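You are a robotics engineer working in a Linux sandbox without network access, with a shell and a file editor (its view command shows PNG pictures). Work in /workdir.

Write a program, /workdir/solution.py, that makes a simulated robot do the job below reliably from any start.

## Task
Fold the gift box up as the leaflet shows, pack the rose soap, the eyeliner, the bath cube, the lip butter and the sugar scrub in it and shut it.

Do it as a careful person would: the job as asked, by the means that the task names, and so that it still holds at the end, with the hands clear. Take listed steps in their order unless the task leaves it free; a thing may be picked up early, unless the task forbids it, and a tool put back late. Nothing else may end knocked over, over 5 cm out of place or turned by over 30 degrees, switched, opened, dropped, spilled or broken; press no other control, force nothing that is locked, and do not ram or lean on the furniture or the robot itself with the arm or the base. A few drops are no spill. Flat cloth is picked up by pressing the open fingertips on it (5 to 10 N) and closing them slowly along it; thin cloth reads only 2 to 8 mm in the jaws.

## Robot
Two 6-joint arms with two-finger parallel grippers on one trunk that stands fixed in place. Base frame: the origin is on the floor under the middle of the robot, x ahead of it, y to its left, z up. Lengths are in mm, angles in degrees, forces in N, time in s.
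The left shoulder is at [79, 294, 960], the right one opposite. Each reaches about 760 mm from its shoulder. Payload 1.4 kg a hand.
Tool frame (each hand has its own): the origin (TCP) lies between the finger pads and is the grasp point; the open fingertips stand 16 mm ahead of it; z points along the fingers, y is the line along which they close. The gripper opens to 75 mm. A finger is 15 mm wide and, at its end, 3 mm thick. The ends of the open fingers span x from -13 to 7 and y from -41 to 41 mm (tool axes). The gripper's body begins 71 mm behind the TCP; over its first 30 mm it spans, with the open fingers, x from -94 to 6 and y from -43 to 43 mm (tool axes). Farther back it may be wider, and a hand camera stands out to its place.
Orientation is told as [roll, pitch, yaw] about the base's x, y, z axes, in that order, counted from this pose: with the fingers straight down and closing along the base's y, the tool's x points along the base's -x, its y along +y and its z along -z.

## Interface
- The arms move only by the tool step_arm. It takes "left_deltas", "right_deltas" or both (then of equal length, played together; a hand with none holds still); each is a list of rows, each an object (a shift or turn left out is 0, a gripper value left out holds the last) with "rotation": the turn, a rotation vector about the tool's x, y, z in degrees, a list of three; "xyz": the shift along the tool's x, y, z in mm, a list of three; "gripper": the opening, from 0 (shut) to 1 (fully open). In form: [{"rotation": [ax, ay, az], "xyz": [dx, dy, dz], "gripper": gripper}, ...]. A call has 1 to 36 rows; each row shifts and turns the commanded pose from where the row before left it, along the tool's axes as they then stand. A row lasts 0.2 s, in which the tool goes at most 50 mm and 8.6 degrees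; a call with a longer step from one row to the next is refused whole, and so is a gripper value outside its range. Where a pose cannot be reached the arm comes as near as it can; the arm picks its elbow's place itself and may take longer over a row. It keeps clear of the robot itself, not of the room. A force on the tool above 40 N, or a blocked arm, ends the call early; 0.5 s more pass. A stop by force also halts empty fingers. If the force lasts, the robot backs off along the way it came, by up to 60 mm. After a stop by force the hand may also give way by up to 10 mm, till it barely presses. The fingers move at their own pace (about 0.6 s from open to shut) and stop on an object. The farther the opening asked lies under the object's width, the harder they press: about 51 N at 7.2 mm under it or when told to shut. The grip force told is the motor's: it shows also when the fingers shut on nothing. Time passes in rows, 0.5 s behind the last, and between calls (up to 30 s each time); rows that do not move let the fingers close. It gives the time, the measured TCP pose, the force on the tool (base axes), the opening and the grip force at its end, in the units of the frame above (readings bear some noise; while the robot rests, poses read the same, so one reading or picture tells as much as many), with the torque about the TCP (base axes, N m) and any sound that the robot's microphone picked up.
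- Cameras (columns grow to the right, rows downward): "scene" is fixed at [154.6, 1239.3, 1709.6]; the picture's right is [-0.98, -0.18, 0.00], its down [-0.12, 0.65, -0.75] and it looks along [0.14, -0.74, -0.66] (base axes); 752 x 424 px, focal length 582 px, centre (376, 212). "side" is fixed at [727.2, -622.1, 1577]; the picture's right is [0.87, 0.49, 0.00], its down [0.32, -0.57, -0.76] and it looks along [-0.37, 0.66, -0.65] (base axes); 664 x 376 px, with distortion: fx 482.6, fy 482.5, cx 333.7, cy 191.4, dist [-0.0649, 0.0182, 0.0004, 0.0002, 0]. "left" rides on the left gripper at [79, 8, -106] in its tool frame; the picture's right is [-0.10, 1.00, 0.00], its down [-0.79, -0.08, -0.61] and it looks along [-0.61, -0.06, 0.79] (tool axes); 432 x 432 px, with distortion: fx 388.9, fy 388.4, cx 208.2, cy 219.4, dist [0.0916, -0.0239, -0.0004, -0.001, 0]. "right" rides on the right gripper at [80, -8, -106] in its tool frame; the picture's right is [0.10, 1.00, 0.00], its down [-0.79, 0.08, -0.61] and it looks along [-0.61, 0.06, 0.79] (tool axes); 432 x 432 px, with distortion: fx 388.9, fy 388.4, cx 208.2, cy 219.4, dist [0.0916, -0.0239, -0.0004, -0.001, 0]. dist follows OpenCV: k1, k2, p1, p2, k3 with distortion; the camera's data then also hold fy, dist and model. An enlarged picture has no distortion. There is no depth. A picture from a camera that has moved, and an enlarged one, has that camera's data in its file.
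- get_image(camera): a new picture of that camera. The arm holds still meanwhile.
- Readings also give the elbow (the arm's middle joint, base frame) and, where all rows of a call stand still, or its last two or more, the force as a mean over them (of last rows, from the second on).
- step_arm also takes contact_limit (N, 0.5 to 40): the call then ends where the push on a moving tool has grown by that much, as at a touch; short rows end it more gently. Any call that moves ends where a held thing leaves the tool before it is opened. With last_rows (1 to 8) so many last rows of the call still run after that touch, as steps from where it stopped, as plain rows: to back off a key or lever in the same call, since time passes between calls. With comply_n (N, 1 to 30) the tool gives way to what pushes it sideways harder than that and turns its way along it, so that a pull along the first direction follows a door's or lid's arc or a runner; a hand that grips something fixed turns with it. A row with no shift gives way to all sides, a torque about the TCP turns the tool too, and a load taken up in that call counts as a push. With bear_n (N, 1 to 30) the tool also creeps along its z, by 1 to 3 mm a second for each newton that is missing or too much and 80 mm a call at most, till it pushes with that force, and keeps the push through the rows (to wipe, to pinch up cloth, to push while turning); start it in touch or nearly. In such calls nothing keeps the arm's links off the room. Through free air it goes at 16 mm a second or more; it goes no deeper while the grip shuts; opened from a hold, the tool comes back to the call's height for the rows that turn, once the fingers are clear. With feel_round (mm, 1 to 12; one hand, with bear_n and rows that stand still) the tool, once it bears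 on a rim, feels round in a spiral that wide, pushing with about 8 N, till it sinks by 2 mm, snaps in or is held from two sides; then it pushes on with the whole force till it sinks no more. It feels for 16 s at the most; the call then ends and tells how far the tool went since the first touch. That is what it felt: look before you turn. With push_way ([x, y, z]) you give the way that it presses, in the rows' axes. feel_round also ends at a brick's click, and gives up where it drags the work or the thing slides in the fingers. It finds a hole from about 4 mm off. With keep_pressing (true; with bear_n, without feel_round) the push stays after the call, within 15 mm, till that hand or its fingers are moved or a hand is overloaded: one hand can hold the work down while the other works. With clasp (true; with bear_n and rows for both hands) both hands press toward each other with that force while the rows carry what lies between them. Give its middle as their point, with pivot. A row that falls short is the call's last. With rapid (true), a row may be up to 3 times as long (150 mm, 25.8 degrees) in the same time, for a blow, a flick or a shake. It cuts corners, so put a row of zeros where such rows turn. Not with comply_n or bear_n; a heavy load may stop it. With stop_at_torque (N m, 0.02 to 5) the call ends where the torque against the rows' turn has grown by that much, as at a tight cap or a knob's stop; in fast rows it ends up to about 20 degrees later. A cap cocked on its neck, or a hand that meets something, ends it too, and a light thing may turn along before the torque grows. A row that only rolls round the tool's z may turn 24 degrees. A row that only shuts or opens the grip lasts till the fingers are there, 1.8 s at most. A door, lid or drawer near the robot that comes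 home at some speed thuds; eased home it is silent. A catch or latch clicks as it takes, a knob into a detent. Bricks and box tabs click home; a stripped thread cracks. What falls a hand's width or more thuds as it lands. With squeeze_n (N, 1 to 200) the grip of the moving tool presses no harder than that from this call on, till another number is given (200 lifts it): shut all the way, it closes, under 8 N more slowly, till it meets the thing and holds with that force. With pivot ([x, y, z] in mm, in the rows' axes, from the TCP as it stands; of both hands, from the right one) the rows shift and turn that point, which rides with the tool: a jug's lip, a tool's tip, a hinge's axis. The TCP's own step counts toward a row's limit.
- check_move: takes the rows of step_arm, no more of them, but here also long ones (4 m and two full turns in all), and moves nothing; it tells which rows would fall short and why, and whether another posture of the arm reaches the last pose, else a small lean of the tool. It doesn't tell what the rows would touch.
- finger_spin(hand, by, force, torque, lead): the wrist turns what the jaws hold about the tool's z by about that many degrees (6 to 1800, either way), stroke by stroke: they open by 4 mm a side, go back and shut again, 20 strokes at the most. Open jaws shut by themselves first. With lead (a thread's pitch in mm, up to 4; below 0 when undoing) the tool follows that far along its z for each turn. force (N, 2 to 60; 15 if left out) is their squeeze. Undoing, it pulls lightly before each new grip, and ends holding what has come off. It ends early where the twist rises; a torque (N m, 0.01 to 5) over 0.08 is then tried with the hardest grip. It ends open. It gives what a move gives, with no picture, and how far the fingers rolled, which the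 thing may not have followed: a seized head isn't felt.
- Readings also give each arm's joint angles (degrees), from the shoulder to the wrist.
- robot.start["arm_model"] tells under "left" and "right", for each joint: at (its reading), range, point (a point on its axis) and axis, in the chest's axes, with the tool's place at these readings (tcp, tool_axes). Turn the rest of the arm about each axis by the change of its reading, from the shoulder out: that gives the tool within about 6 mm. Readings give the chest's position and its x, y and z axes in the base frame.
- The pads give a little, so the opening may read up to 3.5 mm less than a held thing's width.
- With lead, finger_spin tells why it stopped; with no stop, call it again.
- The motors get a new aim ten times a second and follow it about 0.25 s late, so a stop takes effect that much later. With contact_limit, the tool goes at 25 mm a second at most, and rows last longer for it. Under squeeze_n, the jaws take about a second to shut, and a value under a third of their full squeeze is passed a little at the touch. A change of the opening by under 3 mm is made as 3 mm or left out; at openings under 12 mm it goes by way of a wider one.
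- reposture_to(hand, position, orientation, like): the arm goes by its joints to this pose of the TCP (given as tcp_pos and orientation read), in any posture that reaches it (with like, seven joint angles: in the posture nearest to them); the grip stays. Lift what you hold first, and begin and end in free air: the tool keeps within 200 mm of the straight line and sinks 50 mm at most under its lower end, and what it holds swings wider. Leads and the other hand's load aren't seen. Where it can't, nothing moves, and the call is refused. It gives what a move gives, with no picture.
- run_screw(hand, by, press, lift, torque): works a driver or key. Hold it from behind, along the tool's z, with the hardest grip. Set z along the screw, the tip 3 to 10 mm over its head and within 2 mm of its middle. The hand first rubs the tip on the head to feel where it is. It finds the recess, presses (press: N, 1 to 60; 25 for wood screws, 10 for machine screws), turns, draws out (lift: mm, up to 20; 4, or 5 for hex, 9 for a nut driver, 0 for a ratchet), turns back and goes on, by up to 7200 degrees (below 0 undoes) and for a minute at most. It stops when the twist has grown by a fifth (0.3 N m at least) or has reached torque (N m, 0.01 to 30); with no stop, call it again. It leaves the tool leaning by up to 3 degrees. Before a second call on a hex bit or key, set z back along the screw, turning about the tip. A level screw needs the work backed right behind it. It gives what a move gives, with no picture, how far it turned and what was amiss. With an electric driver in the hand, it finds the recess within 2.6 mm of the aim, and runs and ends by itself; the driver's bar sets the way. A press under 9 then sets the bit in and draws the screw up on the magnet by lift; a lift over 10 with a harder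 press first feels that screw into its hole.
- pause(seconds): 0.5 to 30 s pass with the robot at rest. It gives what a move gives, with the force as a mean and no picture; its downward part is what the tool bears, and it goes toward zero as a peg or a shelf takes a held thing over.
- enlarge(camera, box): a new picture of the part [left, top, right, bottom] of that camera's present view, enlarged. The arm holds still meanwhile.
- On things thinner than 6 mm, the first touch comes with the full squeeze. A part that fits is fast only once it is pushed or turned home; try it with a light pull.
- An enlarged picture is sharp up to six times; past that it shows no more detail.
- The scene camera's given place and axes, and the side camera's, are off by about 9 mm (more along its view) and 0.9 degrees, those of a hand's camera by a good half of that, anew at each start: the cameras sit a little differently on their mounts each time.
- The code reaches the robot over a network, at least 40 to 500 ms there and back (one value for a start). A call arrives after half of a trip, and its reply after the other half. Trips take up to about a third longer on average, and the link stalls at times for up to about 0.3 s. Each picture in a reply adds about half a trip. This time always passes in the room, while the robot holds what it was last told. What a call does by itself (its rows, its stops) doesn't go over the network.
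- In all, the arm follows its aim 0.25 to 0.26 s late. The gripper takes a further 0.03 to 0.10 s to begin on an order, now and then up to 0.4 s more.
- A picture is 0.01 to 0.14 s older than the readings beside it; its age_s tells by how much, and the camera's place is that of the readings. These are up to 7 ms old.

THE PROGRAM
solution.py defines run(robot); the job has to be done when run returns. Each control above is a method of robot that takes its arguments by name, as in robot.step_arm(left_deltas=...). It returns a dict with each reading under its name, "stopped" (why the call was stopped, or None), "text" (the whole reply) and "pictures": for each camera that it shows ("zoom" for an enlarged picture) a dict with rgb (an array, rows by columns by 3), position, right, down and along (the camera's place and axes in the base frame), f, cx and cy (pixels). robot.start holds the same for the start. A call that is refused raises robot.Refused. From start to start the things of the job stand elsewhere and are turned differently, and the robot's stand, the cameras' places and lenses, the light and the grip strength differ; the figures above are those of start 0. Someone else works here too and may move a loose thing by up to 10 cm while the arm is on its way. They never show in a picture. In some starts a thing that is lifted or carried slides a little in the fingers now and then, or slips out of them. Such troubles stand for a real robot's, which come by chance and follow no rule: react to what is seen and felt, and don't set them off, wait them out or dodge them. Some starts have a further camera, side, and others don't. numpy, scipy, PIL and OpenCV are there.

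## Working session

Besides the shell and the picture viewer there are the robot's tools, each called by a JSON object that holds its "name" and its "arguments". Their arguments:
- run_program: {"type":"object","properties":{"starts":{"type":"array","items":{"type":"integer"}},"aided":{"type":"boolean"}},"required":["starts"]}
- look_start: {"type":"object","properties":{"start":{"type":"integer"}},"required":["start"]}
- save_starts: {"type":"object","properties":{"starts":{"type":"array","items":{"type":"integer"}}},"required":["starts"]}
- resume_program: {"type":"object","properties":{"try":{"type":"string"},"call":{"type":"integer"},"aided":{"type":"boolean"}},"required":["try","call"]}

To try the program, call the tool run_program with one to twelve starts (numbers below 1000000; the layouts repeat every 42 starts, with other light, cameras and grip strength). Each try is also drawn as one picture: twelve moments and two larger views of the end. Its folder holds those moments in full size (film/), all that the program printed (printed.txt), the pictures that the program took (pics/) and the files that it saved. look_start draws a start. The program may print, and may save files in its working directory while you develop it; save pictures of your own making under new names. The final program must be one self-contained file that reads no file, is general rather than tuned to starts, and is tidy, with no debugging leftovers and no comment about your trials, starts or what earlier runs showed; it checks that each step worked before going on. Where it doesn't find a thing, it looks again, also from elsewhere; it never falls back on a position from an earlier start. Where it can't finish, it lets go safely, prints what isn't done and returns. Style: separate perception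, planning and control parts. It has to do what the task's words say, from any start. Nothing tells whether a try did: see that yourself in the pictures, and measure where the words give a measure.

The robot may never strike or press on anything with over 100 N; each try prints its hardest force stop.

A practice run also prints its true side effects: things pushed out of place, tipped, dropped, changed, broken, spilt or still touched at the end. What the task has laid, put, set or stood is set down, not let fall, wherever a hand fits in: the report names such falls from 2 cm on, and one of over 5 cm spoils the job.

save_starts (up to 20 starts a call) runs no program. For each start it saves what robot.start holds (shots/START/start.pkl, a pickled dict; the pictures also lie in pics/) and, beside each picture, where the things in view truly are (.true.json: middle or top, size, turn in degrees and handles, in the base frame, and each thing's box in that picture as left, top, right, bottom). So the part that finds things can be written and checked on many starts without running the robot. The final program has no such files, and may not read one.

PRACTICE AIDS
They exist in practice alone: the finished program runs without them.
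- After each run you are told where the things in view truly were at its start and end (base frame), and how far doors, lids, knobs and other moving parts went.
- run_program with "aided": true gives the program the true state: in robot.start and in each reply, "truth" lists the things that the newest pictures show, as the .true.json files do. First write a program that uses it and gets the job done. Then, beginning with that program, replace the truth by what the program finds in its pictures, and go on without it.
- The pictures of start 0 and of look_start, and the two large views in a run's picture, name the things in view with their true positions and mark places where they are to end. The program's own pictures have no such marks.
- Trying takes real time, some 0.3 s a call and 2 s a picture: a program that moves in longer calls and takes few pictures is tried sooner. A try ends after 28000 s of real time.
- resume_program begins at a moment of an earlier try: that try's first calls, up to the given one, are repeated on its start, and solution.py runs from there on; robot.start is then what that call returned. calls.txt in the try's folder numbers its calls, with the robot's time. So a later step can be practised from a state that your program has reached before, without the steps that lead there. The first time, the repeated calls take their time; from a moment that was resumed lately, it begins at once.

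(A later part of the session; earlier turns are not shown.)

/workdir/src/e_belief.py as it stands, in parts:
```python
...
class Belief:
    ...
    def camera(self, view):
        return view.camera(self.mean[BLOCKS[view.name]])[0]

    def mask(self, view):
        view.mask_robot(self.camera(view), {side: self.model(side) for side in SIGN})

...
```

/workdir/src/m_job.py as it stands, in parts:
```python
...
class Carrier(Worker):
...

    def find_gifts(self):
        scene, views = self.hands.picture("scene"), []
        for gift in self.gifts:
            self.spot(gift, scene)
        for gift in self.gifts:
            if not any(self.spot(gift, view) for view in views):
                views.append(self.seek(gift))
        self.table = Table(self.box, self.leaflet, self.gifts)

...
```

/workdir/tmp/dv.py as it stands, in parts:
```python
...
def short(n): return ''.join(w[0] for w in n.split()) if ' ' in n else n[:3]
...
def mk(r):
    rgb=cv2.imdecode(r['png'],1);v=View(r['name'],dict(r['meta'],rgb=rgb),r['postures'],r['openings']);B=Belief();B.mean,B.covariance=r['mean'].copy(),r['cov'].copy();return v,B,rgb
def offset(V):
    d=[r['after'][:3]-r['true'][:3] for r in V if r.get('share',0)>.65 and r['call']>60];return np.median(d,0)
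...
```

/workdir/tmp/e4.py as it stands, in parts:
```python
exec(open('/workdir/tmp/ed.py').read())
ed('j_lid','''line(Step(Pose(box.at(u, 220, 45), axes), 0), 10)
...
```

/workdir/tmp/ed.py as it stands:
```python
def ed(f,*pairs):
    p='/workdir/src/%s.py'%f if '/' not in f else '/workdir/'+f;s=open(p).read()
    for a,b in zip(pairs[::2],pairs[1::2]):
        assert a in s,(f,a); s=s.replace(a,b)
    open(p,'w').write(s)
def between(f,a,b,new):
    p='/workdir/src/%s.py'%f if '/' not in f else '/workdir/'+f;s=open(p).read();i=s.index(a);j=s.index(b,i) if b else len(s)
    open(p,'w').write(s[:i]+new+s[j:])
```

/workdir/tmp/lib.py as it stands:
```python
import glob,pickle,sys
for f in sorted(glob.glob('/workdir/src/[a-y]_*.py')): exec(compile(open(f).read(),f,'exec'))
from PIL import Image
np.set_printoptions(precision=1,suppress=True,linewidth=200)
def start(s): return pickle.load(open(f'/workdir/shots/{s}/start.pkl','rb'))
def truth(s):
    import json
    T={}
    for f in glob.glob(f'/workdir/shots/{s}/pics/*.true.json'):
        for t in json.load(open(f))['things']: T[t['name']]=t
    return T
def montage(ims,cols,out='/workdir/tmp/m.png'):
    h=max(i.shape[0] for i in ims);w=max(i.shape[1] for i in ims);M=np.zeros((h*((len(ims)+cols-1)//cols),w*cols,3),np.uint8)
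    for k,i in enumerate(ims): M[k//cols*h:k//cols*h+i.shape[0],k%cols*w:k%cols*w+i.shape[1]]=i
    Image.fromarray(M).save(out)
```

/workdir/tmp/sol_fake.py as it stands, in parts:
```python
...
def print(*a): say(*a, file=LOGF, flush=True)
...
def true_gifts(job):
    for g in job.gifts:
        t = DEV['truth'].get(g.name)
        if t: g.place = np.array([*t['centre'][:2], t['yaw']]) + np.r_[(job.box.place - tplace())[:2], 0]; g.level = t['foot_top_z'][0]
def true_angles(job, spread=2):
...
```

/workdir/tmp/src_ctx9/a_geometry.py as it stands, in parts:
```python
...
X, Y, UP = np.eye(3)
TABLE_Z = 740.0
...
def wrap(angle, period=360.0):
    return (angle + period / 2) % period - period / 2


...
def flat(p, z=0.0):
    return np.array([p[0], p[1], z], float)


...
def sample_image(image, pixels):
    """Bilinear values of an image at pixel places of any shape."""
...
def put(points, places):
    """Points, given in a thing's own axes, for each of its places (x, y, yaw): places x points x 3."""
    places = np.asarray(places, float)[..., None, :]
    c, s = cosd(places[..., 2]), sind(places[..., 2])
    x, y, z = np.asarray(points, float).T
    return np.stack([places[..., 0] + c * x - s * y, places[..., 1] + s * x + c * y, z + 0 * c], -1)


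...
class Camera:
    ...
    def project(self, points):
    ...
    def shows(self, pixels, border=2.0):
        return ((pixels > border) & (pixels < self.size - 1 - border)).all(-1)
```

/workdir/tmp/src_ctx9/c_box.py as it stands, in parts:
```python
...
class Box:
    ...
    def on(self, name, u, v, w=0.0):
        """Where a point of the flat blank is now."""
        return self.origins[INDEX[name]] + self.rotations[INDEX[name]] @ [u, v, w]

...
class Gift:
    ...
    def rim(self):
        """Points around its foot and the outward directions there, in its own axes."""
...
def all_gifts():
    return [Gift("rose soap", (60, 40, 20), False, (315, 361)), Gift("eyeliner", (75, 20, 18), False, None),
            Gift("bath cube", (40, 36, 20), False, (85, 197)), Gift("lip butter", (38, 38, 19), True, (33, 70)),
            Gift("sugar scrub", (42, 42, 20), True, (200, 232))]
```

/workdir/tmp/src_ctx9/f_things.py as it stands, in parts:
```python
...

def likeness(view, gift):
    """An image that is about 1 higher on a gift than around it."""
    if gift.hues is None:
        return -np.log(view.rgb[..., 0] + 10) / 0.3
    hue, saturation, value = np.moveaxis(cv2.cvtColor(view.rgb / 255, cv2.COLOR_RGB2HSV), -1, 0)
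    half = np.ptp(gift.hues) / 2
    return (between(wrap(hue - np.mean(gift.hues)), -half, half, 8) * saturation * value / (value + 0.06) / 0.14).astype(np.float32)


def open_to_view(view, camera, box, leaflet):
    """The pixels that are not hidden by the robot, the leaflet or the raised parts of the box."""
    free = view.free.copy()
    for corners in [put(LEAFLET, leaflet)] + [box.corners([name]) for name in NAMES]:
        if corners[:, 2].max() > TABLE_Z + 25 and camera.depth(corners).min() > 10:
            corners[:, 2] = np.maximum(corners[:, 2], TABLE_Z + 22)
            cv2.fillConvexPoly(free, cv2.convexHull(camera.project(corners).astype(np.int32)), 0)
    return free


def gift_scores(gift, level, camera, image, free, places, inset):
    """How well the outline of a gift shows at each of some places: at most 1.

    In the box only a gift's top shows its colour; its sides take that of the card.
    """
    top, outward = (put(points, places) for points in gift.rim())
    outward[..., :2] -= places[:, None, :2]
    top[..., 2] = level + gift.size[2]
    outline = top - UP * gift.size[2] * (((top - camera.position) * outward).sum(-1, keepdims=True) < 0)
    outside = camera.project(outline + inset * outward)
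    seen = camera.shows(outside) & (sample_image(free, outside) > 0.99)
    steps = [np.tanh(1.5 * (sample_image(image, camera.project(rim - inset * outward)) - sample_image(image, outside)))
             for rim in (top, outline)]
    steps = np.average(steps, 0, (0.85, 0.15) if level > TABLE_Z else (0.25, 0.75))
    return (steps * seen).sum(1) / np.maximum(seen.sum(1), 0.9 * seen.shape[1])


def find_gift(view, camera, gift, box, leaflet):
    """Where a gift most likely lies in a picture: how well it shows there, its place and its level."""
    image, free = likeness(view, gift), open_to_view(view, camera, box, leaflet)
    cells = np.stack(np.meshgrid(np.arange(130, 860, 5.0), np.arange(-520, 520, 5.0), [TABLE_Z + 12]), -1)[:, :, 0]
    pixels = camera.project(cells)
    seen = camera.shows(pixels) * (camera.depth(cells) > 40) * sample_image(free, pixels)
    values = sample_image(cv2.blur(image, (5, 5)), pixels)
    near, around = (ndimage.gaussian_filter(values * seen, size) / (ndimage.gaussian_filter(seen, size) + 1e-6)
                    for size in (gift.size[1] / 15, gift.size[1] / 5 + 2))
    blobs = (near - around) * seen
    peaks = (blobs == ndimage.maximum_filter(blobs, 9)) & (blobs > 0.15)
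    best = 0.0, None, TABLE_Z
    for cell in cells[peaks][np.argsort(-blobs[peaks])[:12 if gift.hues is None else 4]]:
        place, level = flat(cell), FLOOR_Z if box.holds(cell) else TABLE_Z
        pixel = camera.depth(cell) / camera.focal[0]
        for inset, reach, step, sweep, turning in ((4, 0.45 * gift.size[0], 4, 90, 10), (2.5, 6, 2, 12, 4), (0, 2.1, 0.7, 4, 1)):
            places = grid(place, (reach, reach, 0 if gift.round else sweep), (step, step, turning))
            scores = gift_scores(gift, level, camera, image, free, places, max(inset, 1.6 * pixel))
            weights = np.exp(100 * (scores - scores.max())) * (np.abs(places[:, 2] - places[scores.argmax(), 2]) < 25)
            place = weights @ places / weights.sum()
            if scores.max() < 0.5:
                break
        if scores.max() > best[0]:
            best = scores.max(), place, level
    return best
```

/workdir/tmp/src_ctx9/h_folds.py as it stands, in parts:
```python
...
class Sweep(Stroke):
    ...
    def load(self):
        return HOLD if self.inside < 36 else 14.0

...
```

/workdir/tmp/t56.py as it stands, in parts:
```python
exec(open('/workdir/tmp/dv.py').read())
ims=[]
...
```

View /workdir/runs/049_start21/film.png

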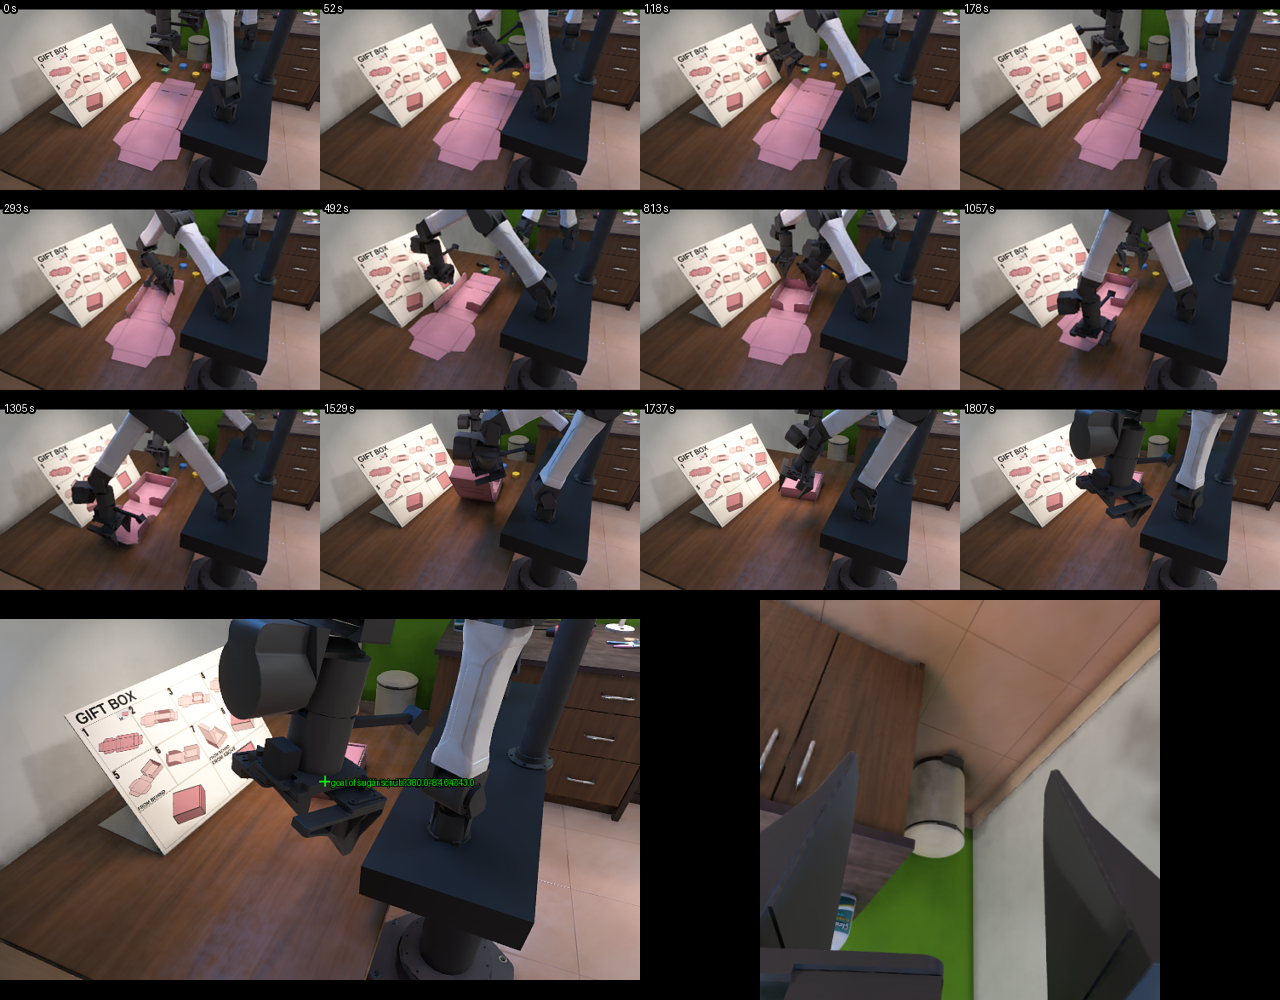

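```bash
cd /workdir; awk '/#812/{f=1} f' runs/049_start21/log.txt | grep look | cut -c1-100; cat tmp/mkds.py tmp/dv.py tmp/t55.py; python3 tmp/mkds.py 049_start21; ls tmp/ds_*
```

```text
  look #813 scene 0.99 [-8.   2.  -0.6] lw-6
  look #815 left 0.97 [-7.4  0.3 -0.6] lw-6
  look #817 left 0.97 [-7.5  0.6 -0.5] 
  look #819 left 0.96 [-7.5  0.8 -0.5] rbe-9
  look #821 left 0.97 [-7.4  0.6 -0.6] 
  look #823 left 1.00 [-7.4  0.4 -0.6] rbe-9
  look #825 left 1.00 [-7.5  0.3 -0.5] rbe-9 lw-6
  look #827 left 0.99 [-7.3  0.  -0.5] 
  look #829 left 1.00 [-7.4 -0.  -0.5] 
  look #830 scene 0.98 [-7.6  0.5 -0.5] 
  look #832 right 1.00 [-7.4 -0.7 -0.6] 
# dataset: views with full true state
exec(open('/workdir/tmp/lib.py').read())
def tname(n): return n.replace('gift box ','').replace(' wall','').replace('wall ','').replace('lid wing','wing').replace('lid flap','tuck')
def load(run):
    D=pickle.load(open(f'/workdir/runs/{run}/dev.pkl','rb'));H={n:[] for n in NAMES[1:]};P=[]
    for e in D['log']:
        for t in e['r'].get('truth') or []:
            n=tname(t['name'])
            if n in H and 'now' in t: H[n].append((e['call'],t['now']))
            if t['name']=='gift box': P.append((e['call'],[*t['centre'][:2],t['yaw']]))
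    for r in D['views']:
        c=r['call'];near=lambda L:min(L,key=lambda x:abs(x[0]-c+.1)) if L else (c,0)
        r['true']=np.array(near(P)[1]+[near(H[n])[1] for n in NAMES[1:]],float);r['age']=np.array([near(H[n])[0]-c for n in NAMES[1:]]);r['run']=run
    return D['views']
if __name__=='__main__':
    for run in sys.argv[1:]:
        V=load(run);pickle.dump(V,open(f'/workdir/tmp/ds_{run}.pkl','wb'));print(run,len(V),sum('gift' in v for v in V),[int((np.abs(np.array([v['age'] for v in V]))[:,i]>8).mean()*100) for i in range(13)])
    print(NAMES[1:])
exec(open('/workdir/tmp/lib.py').read())
import time
def short(n): return ''.join(w[0] for w in n.split()) if ' ' in n else n[:3]
def DS(s): return pickle.load(open(f'/workdir/tmp/ds_{s if "_" in str(s) else "048_start%d"%s}.pkl','rb'))
def mk(r):
    rgb=cv2.imdecode(r['png'],1);v=View(r['name'],dict(r['meta'],rgb=rgb),r['postures'],r['openings']);B=Belief();B.mean,B.covariance=r['mean'].copy(),r['cov'].copy();return v,B,rgb
def offset(V):
    d=[r['after'][:3]-r['true'][:3] for r in V if r.get('share',0)>.65 and r['call']>60];return np.median(d,0)
def trueB(r,off,sp=1.):
    v,B,rgb=mk(r);B.expect_place(r['true'][:3]+off,3,1)
    for n,a,age in zip(NAMES[1:],r['true'][3:],r['age']): B.expect_angle(n,a,sp if abs(age)<6 else 3)
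    return v,B,rgb
def draw(B,v,rgb,text='',k=1):
    im=cv2.resize(rgb,None,fx=k,fy=k,interpolation=cv2.INTER_CUBIC);cam=B.camera(v);B.mask(v)
    e,px,nr,g=Edges.of(B.box,cam.position).seen(v,cam);c=v.contrast(e,px,nr,np.linspace(-2,2,9)[None]).max(1)
    for p,ci in zip(px,c): cv2.circle(im,np.round((p+.5)*k-.5).astype(int),1,(0,255,0) if ci>EDGE_STEP else (0,0,255),-1)
    cv2.putText(im,text,(3,14),0,.5,(255,255,0));return im
exec(open('/workdir/tmp/t54.py').read().split('if __name__')[0])
ims=[]
for a in sys.argv[2:]:
    s,key=a.split('/');s=int(s) if s.isdigit() else s;G,off=groups(s);ks=list(G);i=ks.index(int(key));g=G[ks[i]];B,T,age=prior(g,truth_of(G[ks[i-1]])[0] if i else None);doubt=[n for n in NAMES[1:] if B.spread(n)>DOUBT]
    for r in (g*9)[:int(sys.argv[1])]:
        v,_,rgb=mk(r);sh=B.update(v,r['args'][0][0] if r['args'][0] else 0);im=draw(B,v,rgb,'%s %d %.2f'%(s,r['call'],sh))
        for n in doubt:
            ev=B.evidence.get(n,0)
            if np.ndim(ev):
                for c,col in zip((ev[:,0]-ev[:,0].max(),ev[:,1]),((255,255,0),(0,255,255))): cv2.polylines(im,[np.c_[SWEEPS[n]*3,380-c*3].astype(np.int32)],False,col)
                x=int(T[Box.slot(n)]*3);cv2.line(im,(x,340),(x,430),(255,0,0));cv2.line(im,(0,380),(380,380),(128,128,128))
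        ims.append(cv2.resize(im,(432,im.shape[0]*432//im.shape[1]),interpolation=cv2.INTER_AREA))
montage(ims,4)
049_start21 40 18 [0, 0, 0, 15, 0, 12, 15, 0, 0, 0, 17, 0, 0]
['front', 'top', 'inner', 'back', 'lid', 'tuck', 'right side', 'left side', 'right front ear', 'left front ear', 'right back ear', 'left back ear', 'right wing', 'left wing']
tmp/ds_048_start1.pkl
tmp/ds_048_start12.pkl
tmp/ds_048_start18.pkl
tmp/ds_048_start21.pkl
tmp/ds_048_start37.pkl
tmp/ds_048_start41.pkl
tmp/ds_049_start21.pkl
```

```bash
cd /workdir; cat > tmp/t60.py <<'E'
# gift sightings replay
exec(open('/workdir/tmp/dv.py').read())
def sightings():
    out=[]
    for f in sorted(glob.glob('/workdir/tmp/ds_*.pkl')):
        V=pickle.load(open(f,'rb'));off=offset(V);G=[r for r in V if 'gift' in r]
        for i,r in enumerate(G):
            ts=[x['truth'][r['gift']] for x in V if r['gift'] in x['truth']]
            if not ts: continue
            r['t']=min(ts,key=lambda t:abs(t['call']-r['call']+.1));r['off']=off;r['truth']=None;out.append(r)
    return out
def gift_of(r): return next(g for g in all_gifts() if g.name==r['gift'])
def ev(r):
    v,B,rgb=mk(r);B.mask(v);cam=B.camera(v);g=gift_of(r);sc,p,lv=find_gift(v,cam,g,B.box,r['leaflet'])
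    tp=np.array([*r['t']['centre'][:2],r['t']['yaw']])+r['off']*[1,1,0];rim=put(g.rim()[0],tp)+UP*r['t']['foot_top_z'][1];px=cam.project(rim)
    vis=(cam.shows(px)*sample_image(open_to_view(v,cam,B.box,r['leaflet']),px)).mean()
    err=np.r_[p[:2]-tp[:2],0 if g.round else wrap(p[2]-tp[2],g.period)] if p is not None else np.ones(3)*999
    return sc,err,vis,p,lv,tp
def crop(r,res,k=2,n=64):
    v,B,rgb=mk(r);cam=B.camera(v);g=gift_of(r);sc,err,vis,p,lv,tp=res
    c=cam.project(flat(tp if vis>.3 else p,750)).astype(int)
    if r['name']=='scene': k,n=5,26
    else: k,n=1,130
    im=cv2.resize(np.pad(rgb,((n,n),(n,n),(0,0)))[c[1]:c[1]+2*n,c[0]:c[0]+2*n],None,fx=k,fy=k)
    if p is not None:
        for q in cam.project(put(g.rim()[0],p)+UP*(lv+g.size[2])): cv2.circle(im,((q-c+n+.5)*k).astype(int),1,(0,255,0),-1)
    cv2.putText(im,'%s #%d %.2f v%.1f e%d'%(r['run'].replace('_start','/'),r['call'],sc,vis,np.hypot(*err[:2])),(2,12),0,.45,(255,255,0));return im
if __name__=='__main__':
    S=sightings();t=time.time();Rs=[ev(r) for r in S];print(len(S),time.time()-t);ims=[]
    for g in all_gifts():
        for cam in('scene','hand'):
            X_=[(r,x) for r,x in zip(S,Rs) if r['gift']==g.name and (r['name']=='scene')==(cam=='scene')]
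            ok=lambda x:np.hypot(*x[1][:2])<15
            print(short(g.name),cam,len(X_),'true low',sorted(int(100*x[0]) for r,x in X_ if ok(x) and x[2]>.9)[:7],'partly',sorted(int(100*x[0]) for r,x in X_ if ok(x) and x[2]<=.9)[:7],'false',sorted(int(100*x[0]) for r,x in X_ if not ok(x))[-5:],'missed',sum(1 for r,x in X_ if not ok(x) and x[2]>.9),'err',np.percentile([np.abs(x[1]) for r,x in X_ if ok(x) and x[0]>.7] or [np.zeros(3)],90,axis=0))
            ims+=[crop(r,x) for r,x in X_ if (x[2]>.9 and (x[0]<.72 or not ok(x))) or (not ok(x) and x[0]>.62 and cam=='hand')]
    print(len(ims));montage(ims[:30],6)
E
OMP_NUM_THREADS=1 python3 tmp/t60.py
```

```text
Traceback (most recent call last):
  File "/workdir/tmp/t60.py", line 29, in <module>
    S=sightings();t=time.time();Rs=[ev(r) for r in S];print(len(S),time.time()-t);ims=[]
  File "/workdir/tmp/t60.py", line 8, in sightings
    ts=[x['truth'][r['gift']] for x in V if r['gift'] in x['truth']]
                                            ^^^^^^^^^^^^^^^^^^^^^^^
TypeError: argument of type 'NoneType' is not iterable
```

View /workdir/tmp/m.png

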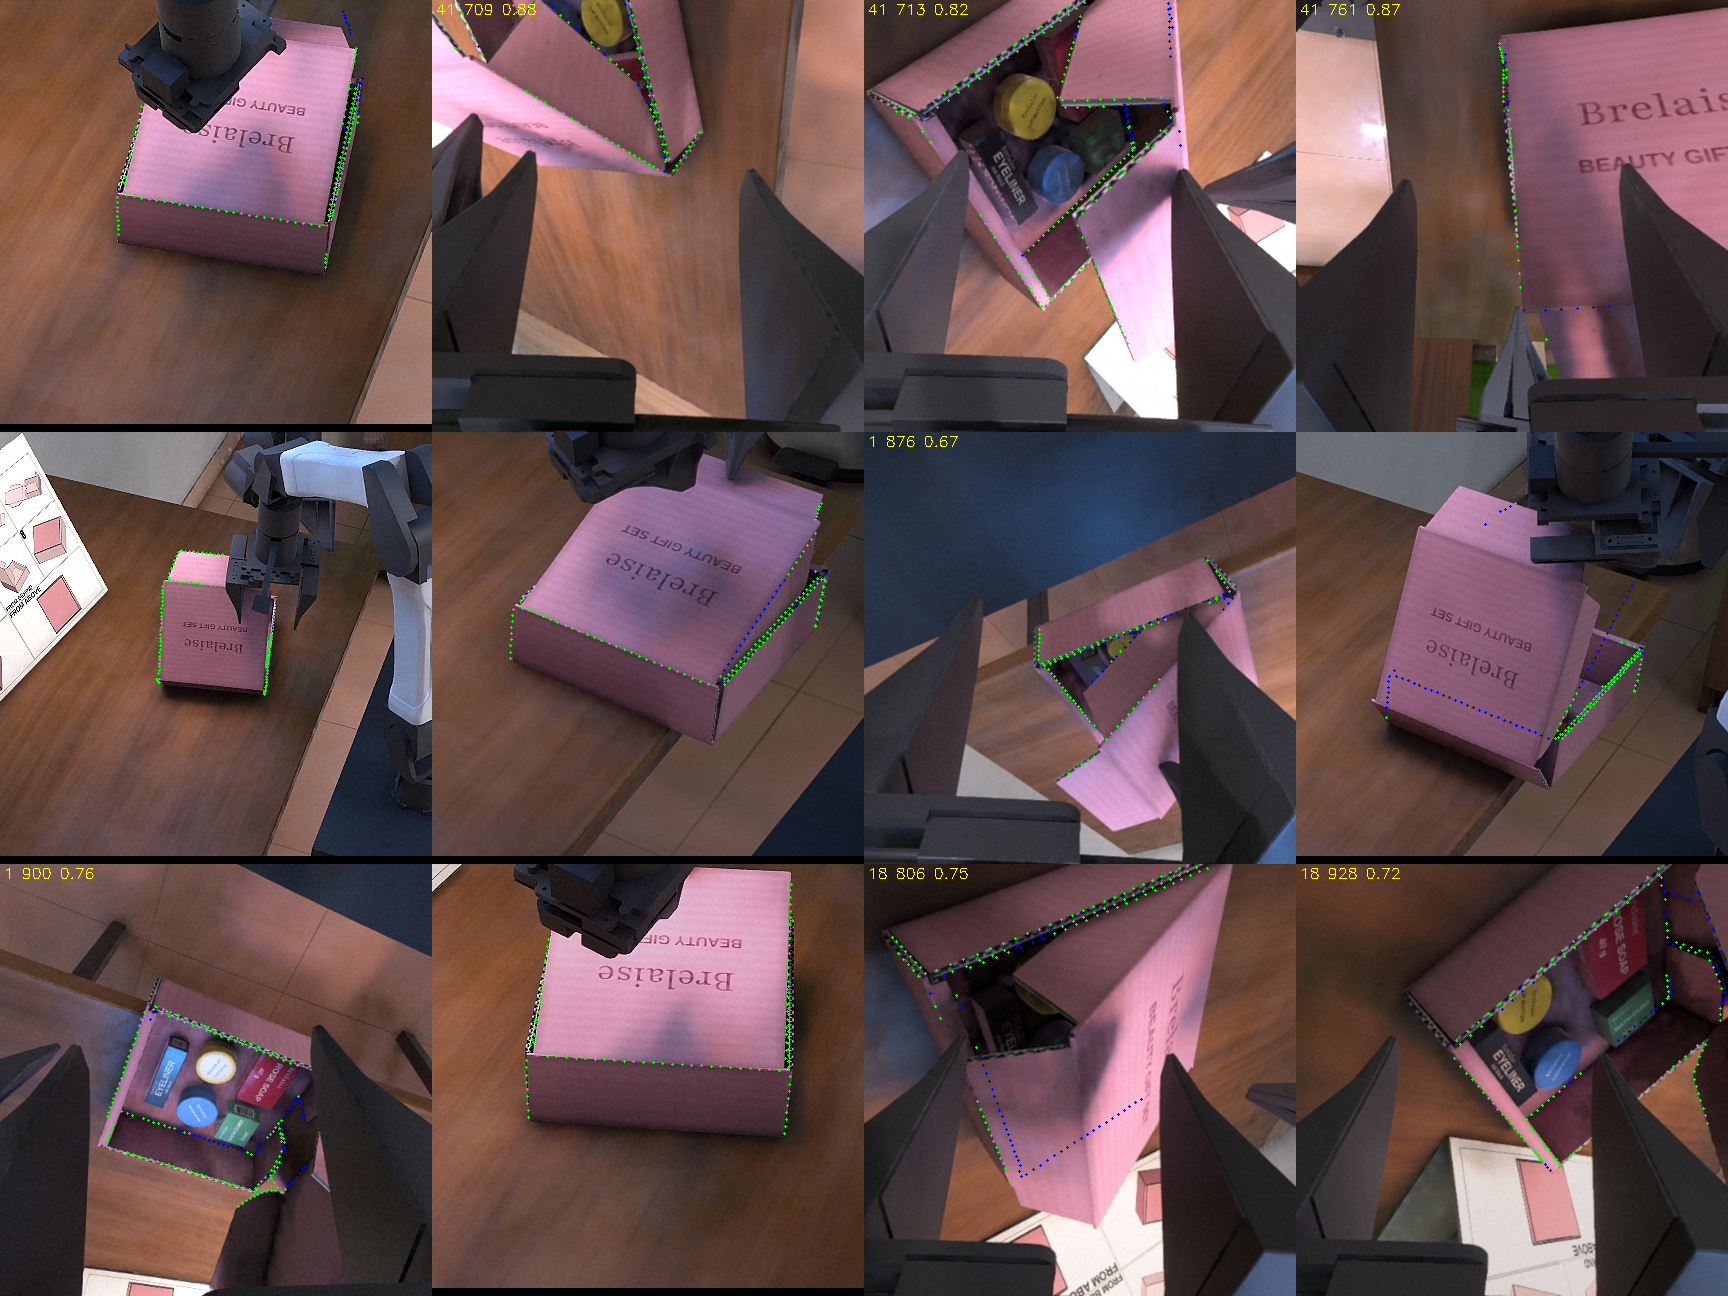

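```bash
cd /workdir; sed -i "s/r\['truth'\]=None;//" tmp/t60.py; OMP_NUM_THREADS=1 python3 tmp/t60.py
```

```text
377 67.70032596588135
rs scene 24 true low [99, 99, 99, 99, 99, 99, 99] partly [50, 50, 96, 96] false [55, 55, 55, 56, 56] missed 0 err [3.2 2.2 2.5]
rs hand 46 true low [67, 82, 85, 88, 88, 89, 95] partly [55, 83, 96] false [49, 50, 50, 51, 58] missed 0 err [3.4 2.5 0.7]
eye scene 26 true low [70, 77, 78, 90, 91, 91, 94] partly [75, 76, 91] false [82, 82, 83, 83, 88] missed 2 err [ 4.1 11.7 12.3]
eye hand 131 true low [54, 59, 61, 62, 62, 63, 64] partly [44, 53, 57, 58, 68, 82] false [57, 57, 57, 57, 60] missed 1 err [3.  2.  1.2]
bc scene 23 true low [74, 74, 88, 91, 92, 93, 94] partly [18] false [56, 57, 76, 76, 80] missed 0 err [2.7 3.9 4.6]
bc hand 48 true low [51, 53, 55, 56, 57, 58, 62] partly [19, 22, 38, 46, 54, 56, 62] false [0, 0, 0, 0, 0] missed 0 err [2.6 2.5 0.9]
lb scene 15 true low [98, 99, 99, 99] partly [47, 48, 90] false [36, 40, 40, 43, 71] missed 0 err [7.2 2.9 0. ]
lb hand 26 true low [93, 93, 93, 93, 93, 99, 99] partly [18, 50, 55] false [0, 0, 0, 0, 0] missed 0 err [2.5 1.6 0. ]
ss scene 14 true low [99, 99, 99, 99, 99, 99] partly [92] false [33, 45, 46, 57, 60] missed 0 err [2.4 2.2 0. ]
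ss hand 24 true low [60, 78, 79, 86, 89, 91, 92] partly [46, 53, 87] false [0, 23, 24, 35, 49] missed 0 err [1.2 1.6 0. ]
29
```

View /workdir/tmp/m.png

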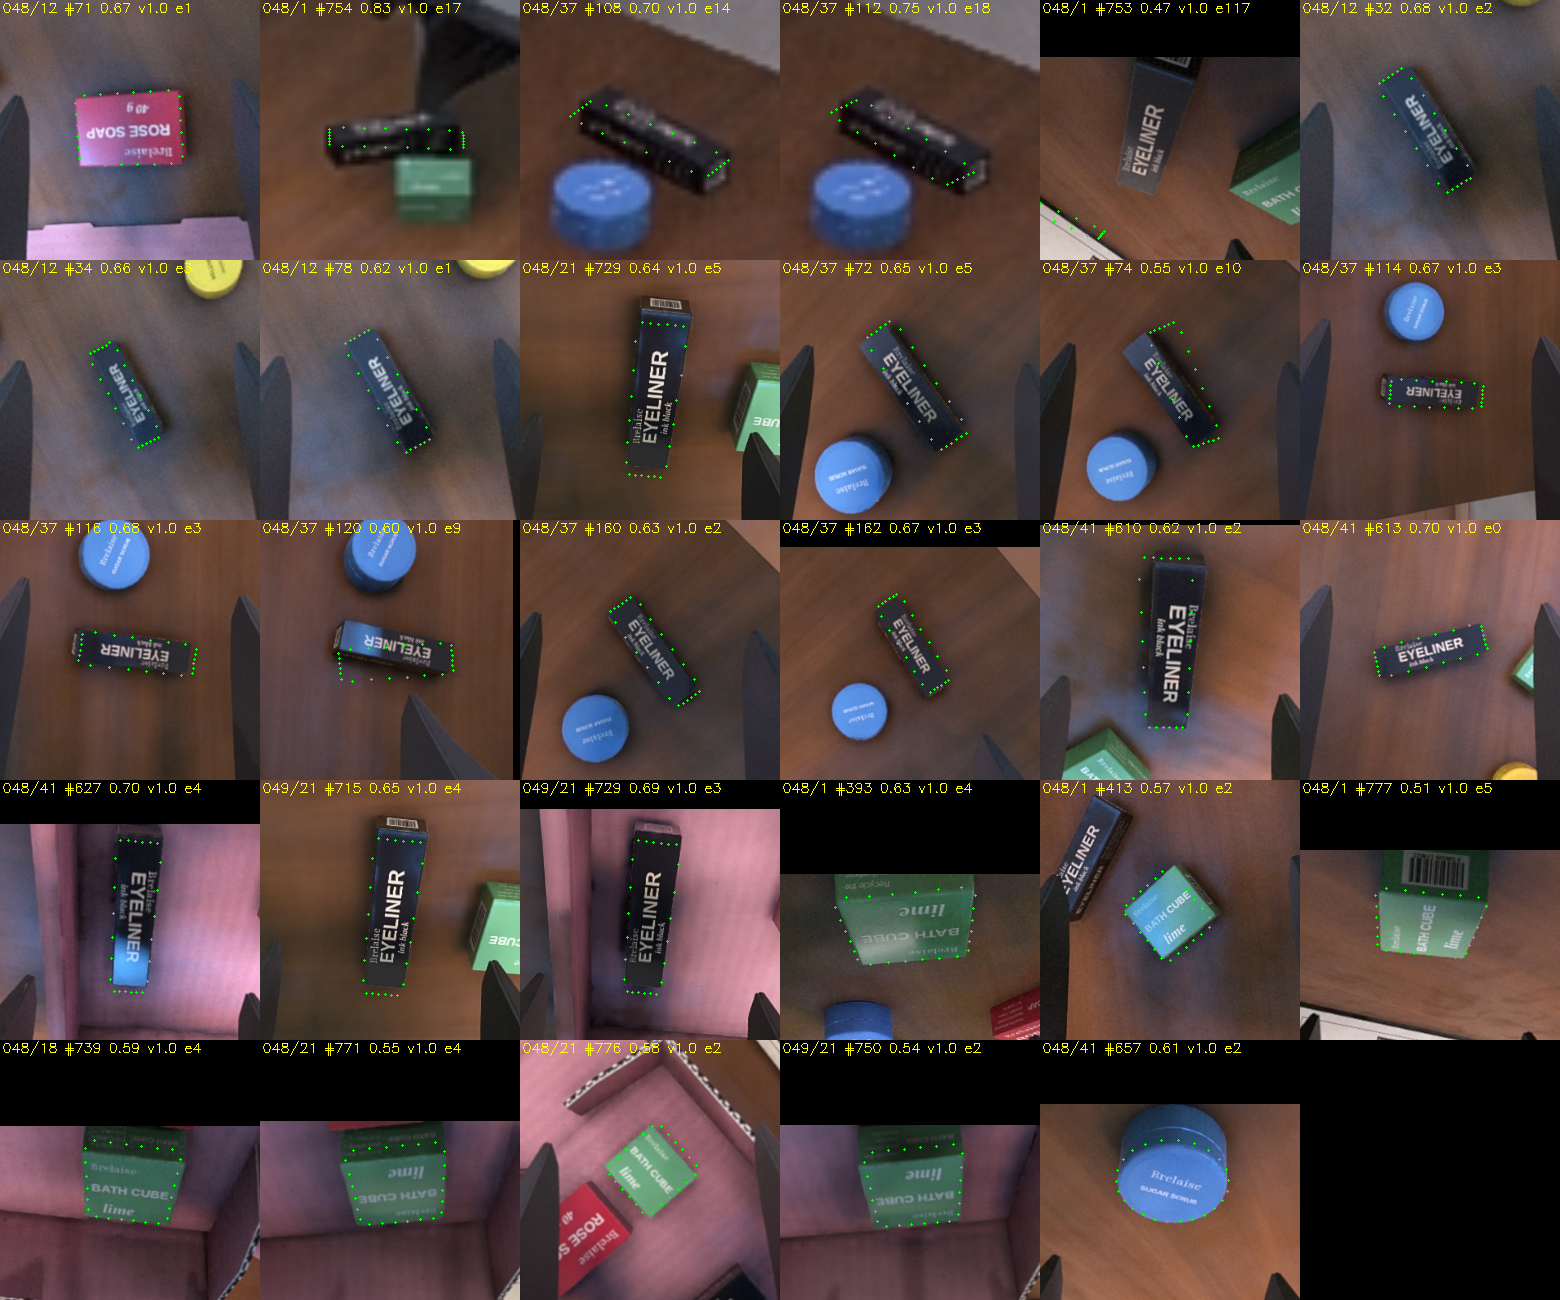

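```bash
cd /workdir; grep -B14 "soap can't" runs/048_start18/log.txt | head -20 | cut -c1-120; grep "sight.*eye" runs/048_start37/log.txt | head -12 | cut -c1-120; grep "sight.* rs " runs/048_start18/log.txt | head -5 | cut -c1-120
```

```text
  sight #33 right rs 0.36 [466 239   1] err [246 422 -47] tilt 0 z740
  sight #35 right rs 0.48 [504  33  81] err [284 216  32] tilt 0 z740
  sight #37 right rs 0.48 [282   7 -78] err [ 62 190  52] tilt 0 z740
  sight #39 left rs 0.50 [505  37 -84] err [285 220  46] tilt 0 z740
  sight #41 left rs 0.42 [146  93   5] err [-73 276 -43] tilt 0 z740
  sight #43 right rs 0.48 [ 449 -267   80] err [229 -84  31] tilt 0 z740
  sight #45 right rs 0.00 None 
  sight #47 right rs 0.56 [ 214 -185   47] err [-5 -2 -1] tilt 0 z740
  sight #49 left rs 0.31 [492 164 -82] err [272 347  48] tilt 0 z740
  sight #51 left rs 0.47 [673 157  61] err [453 340  12] tilt 0 z740
  sight #53 left rs 0.34 [159 219   5] err [-60 402 -43] tilt 0 z740
  sight #55 right rs 0.45 [ 371 -417  -19] err [ 151 -234  -68] tilt 0 z740
  sight #57 right rs 0.22 [ 437 -432  -21] err [ 217 -249  -70] tilt 0 z740
  sight #59 right rs 0.46 [ 206 -371  -10] err [ -13 -188  -59] tilt 0 z740
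TROUBLE 59 the rose soap can't be found
  sight #26 scene eye 0.55 [ 212 -154    5] err [-417  -16    9] tilt 0 z740
  sight #29 right eye 0.61 [230   2 -85] err [-399  140  -81] tilt 0 z740
  sight #30 scene eye 0.55 [727 434   3] err [ 97 572   7] tilt 0 z740
  sight #32 left eye 0.49 [688 408  70] err [ 58 546  74] tilt 0 z740
  sight #34 left eye 0.52 [647 324  -9] err [ 17 462  -5] tilt 0 z740
  sight #36 left eye 0.46 [444 184  22] err [-185  322   26] tilt 0 z740
  sight #38 left eye 0.48 [549  47 -16] err [-80 185 -12] tilt 0 z740
  sight #40 left eye 0.50 [471   3 -51] err [-158  141  -47] tilt 0 z740
  sight #42 left eye 0.48 [248 208 -29] err [-381  346  -25] tilt 0 z740
  sight #44 right eye 0.48 [459  -8 -89] err [-170  129  -85] tilt 0 z740
  sight #46 left eye 0.55 [224  67 -87] err [-405  205  -83] tilt 0 z740
  sight #48 right eye 0.45 [367 -54 -36] err [-262   83  -32] tilt 0 z740
  sight #26 scene rs 0.53 [442 -15   8] err [222 167 -40] tilt 0 z740
  sight #27 scene rs 0.53 [442 -14   8] err [222 168 -40] tilt 0 z740
  sight #29 right rs 0.50 [455 -27 -84] err [235 155  46] tilt 0 z740
  sight #31 right rs 0.51 [453 -31 -85] err [233 151  45] tilt 0 z740
  sight #33 right rs 0.36 [466 239   1] err [246 422 -47] tilt 0 z740
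```

```bash
cd /workdir; cat > tmp/e5.py <<'E'
exec(open('/workdir/tmp/ed.py').read())
between('f_things','def likeness','def open_to_view','''def likeness(view, gift):
    """An image that is about 1 higher on a gift than around it. Black is darker or less red than wood and card."""
    if gift.hues is None:
        image = np.log(view.rgb + 10) @ np.float32([-2, 0, 1]) / 0.3
    else:
        hue, saturation, value = np.moveaxis(cv2.cvtColor(view.rgb / 255, cv2.COLOR_RGB2HSV), -1, 0)
        half = np.ptp(gift.hues) / 2
        image = between(wrap(hue - np.mean(gift.hues)), -half, half, 8) * saturation * value / (value + 0.06) / 0.14
    return image.astype(np.float32)


''')
between('f_things','def gift_scores','def find_gift','''def gift_scores(gift, level, camera, image, free, places, inset):
    """How well the outline of a gift shows at each of some places, on opposite sides alike: at most 1.

    Mainly its top shows its colour; its sides mirror what it lies on.
    """
    top, outward = (put(points, places) for points in gift.rim())
    outward[..., :2] -= places[:, None, :2]
    top[..., 2] = level + gift.size[2]
    outline = top - UP * gift.size[2] * (((top - camera.position) * outward).sum(-1, keepdims=True) < 0)
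    outside = camera.project(outline + inset * outward)
    steps = [np.tanh(1.5 * (sample_image(image, camera.project(rim - inset * outward)) - sample_image(image, outside)))
             for rim in (top, outline)]
    steps = np.average(steps, 0, (0.85, 0.15) if level > TABLE_Z or gift.hues is None else (0.6, 0.4))
    steps = np.where(camera.shows(outside) & (sample_image(free, outside) > 0.99), steps, 0.3)
    return 0.7 * np.minimum(steps, np.roll(steps, steps.shape[1] // 2, 1)).mean(1) + 0.3 * steps.mean(1)


''')
ed('f_things','if scores.max() < 0.5:','if scores.max() < 0.35:')
E
python3 tmp/e5.py; sed -i "s/x\[0\]>.62 and cam=='hand'/x[0]>.5/" tmp/t60.py; OMP_NUM_THREADS=1 python3 tmp/t60.py
```

```text
377 74.01761054992676
rs scene 24 true low [95, 95, 99, 99, 99, 99, 99] partly [39, 39, 85, 85] false [40, 40, 44, 45, 45] missed 0 err [5.4 2.7 3. ]
rs hand 46 true low [42, 69, 73, 76, 80, 86, 95] partly [36, 40, 70, 84] false [35, 35, 36, 40, 55] missed 0 err [3.4 2.5 1. ]
eye scene 26 true low [99, 99, 99, 99] partly [81] false [91, 91, 91, 92, 94] missed 5 err [ 4.   9.7 13.5]
eye hand 131 true low [51, 60, 64, 65, 68, 71, 76] partly [43, 45, 49, 54, 57, 58, 61] false [52, 54, 56, 59, 80] missed 0 err [2.7 2.  1.5]
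bc scene 23 true low [63, 78, 82, 88, 91, 91, 92] partly [33] false [53, 58, 63, 67, 72] missed 0 err [2.5 3.7 4.2]
bc hand 48 true low [31, 39, 39, 39, 40, 44, 58] partly [33, 34, 35, 37, 37, 38, 47] false [0, 0, 0, 0, 46] missed 0 err [2.3 2.7 1.8]
lb scene 15 true low [93, 99, 99, 99] partly [39, 78] false [34, 34, 36, 47, 59] missed 0 err [8.9 5.1 0. ]
lb hand 26 true low [88, 89, 89, 89, 89, 99, 99] partly [33, 40, 44] false [0, 0, 0, 0, 0] missed 0 err [2.4 1.6 0. ]
ss scene 14 true low [99, 99, 99, 99, 99, 99] partly [37, 83] false [24, 30, 32, 34, 36] missed 0 err [2.9 2.  0. ]
ss hand 24 true low [48, 76, 81, 81, 83, 84, 89] partly [41, 42, 79] false [0, 14, 17, 18, 32] missed 0 err [1.2 1.7 0. ]
59
```

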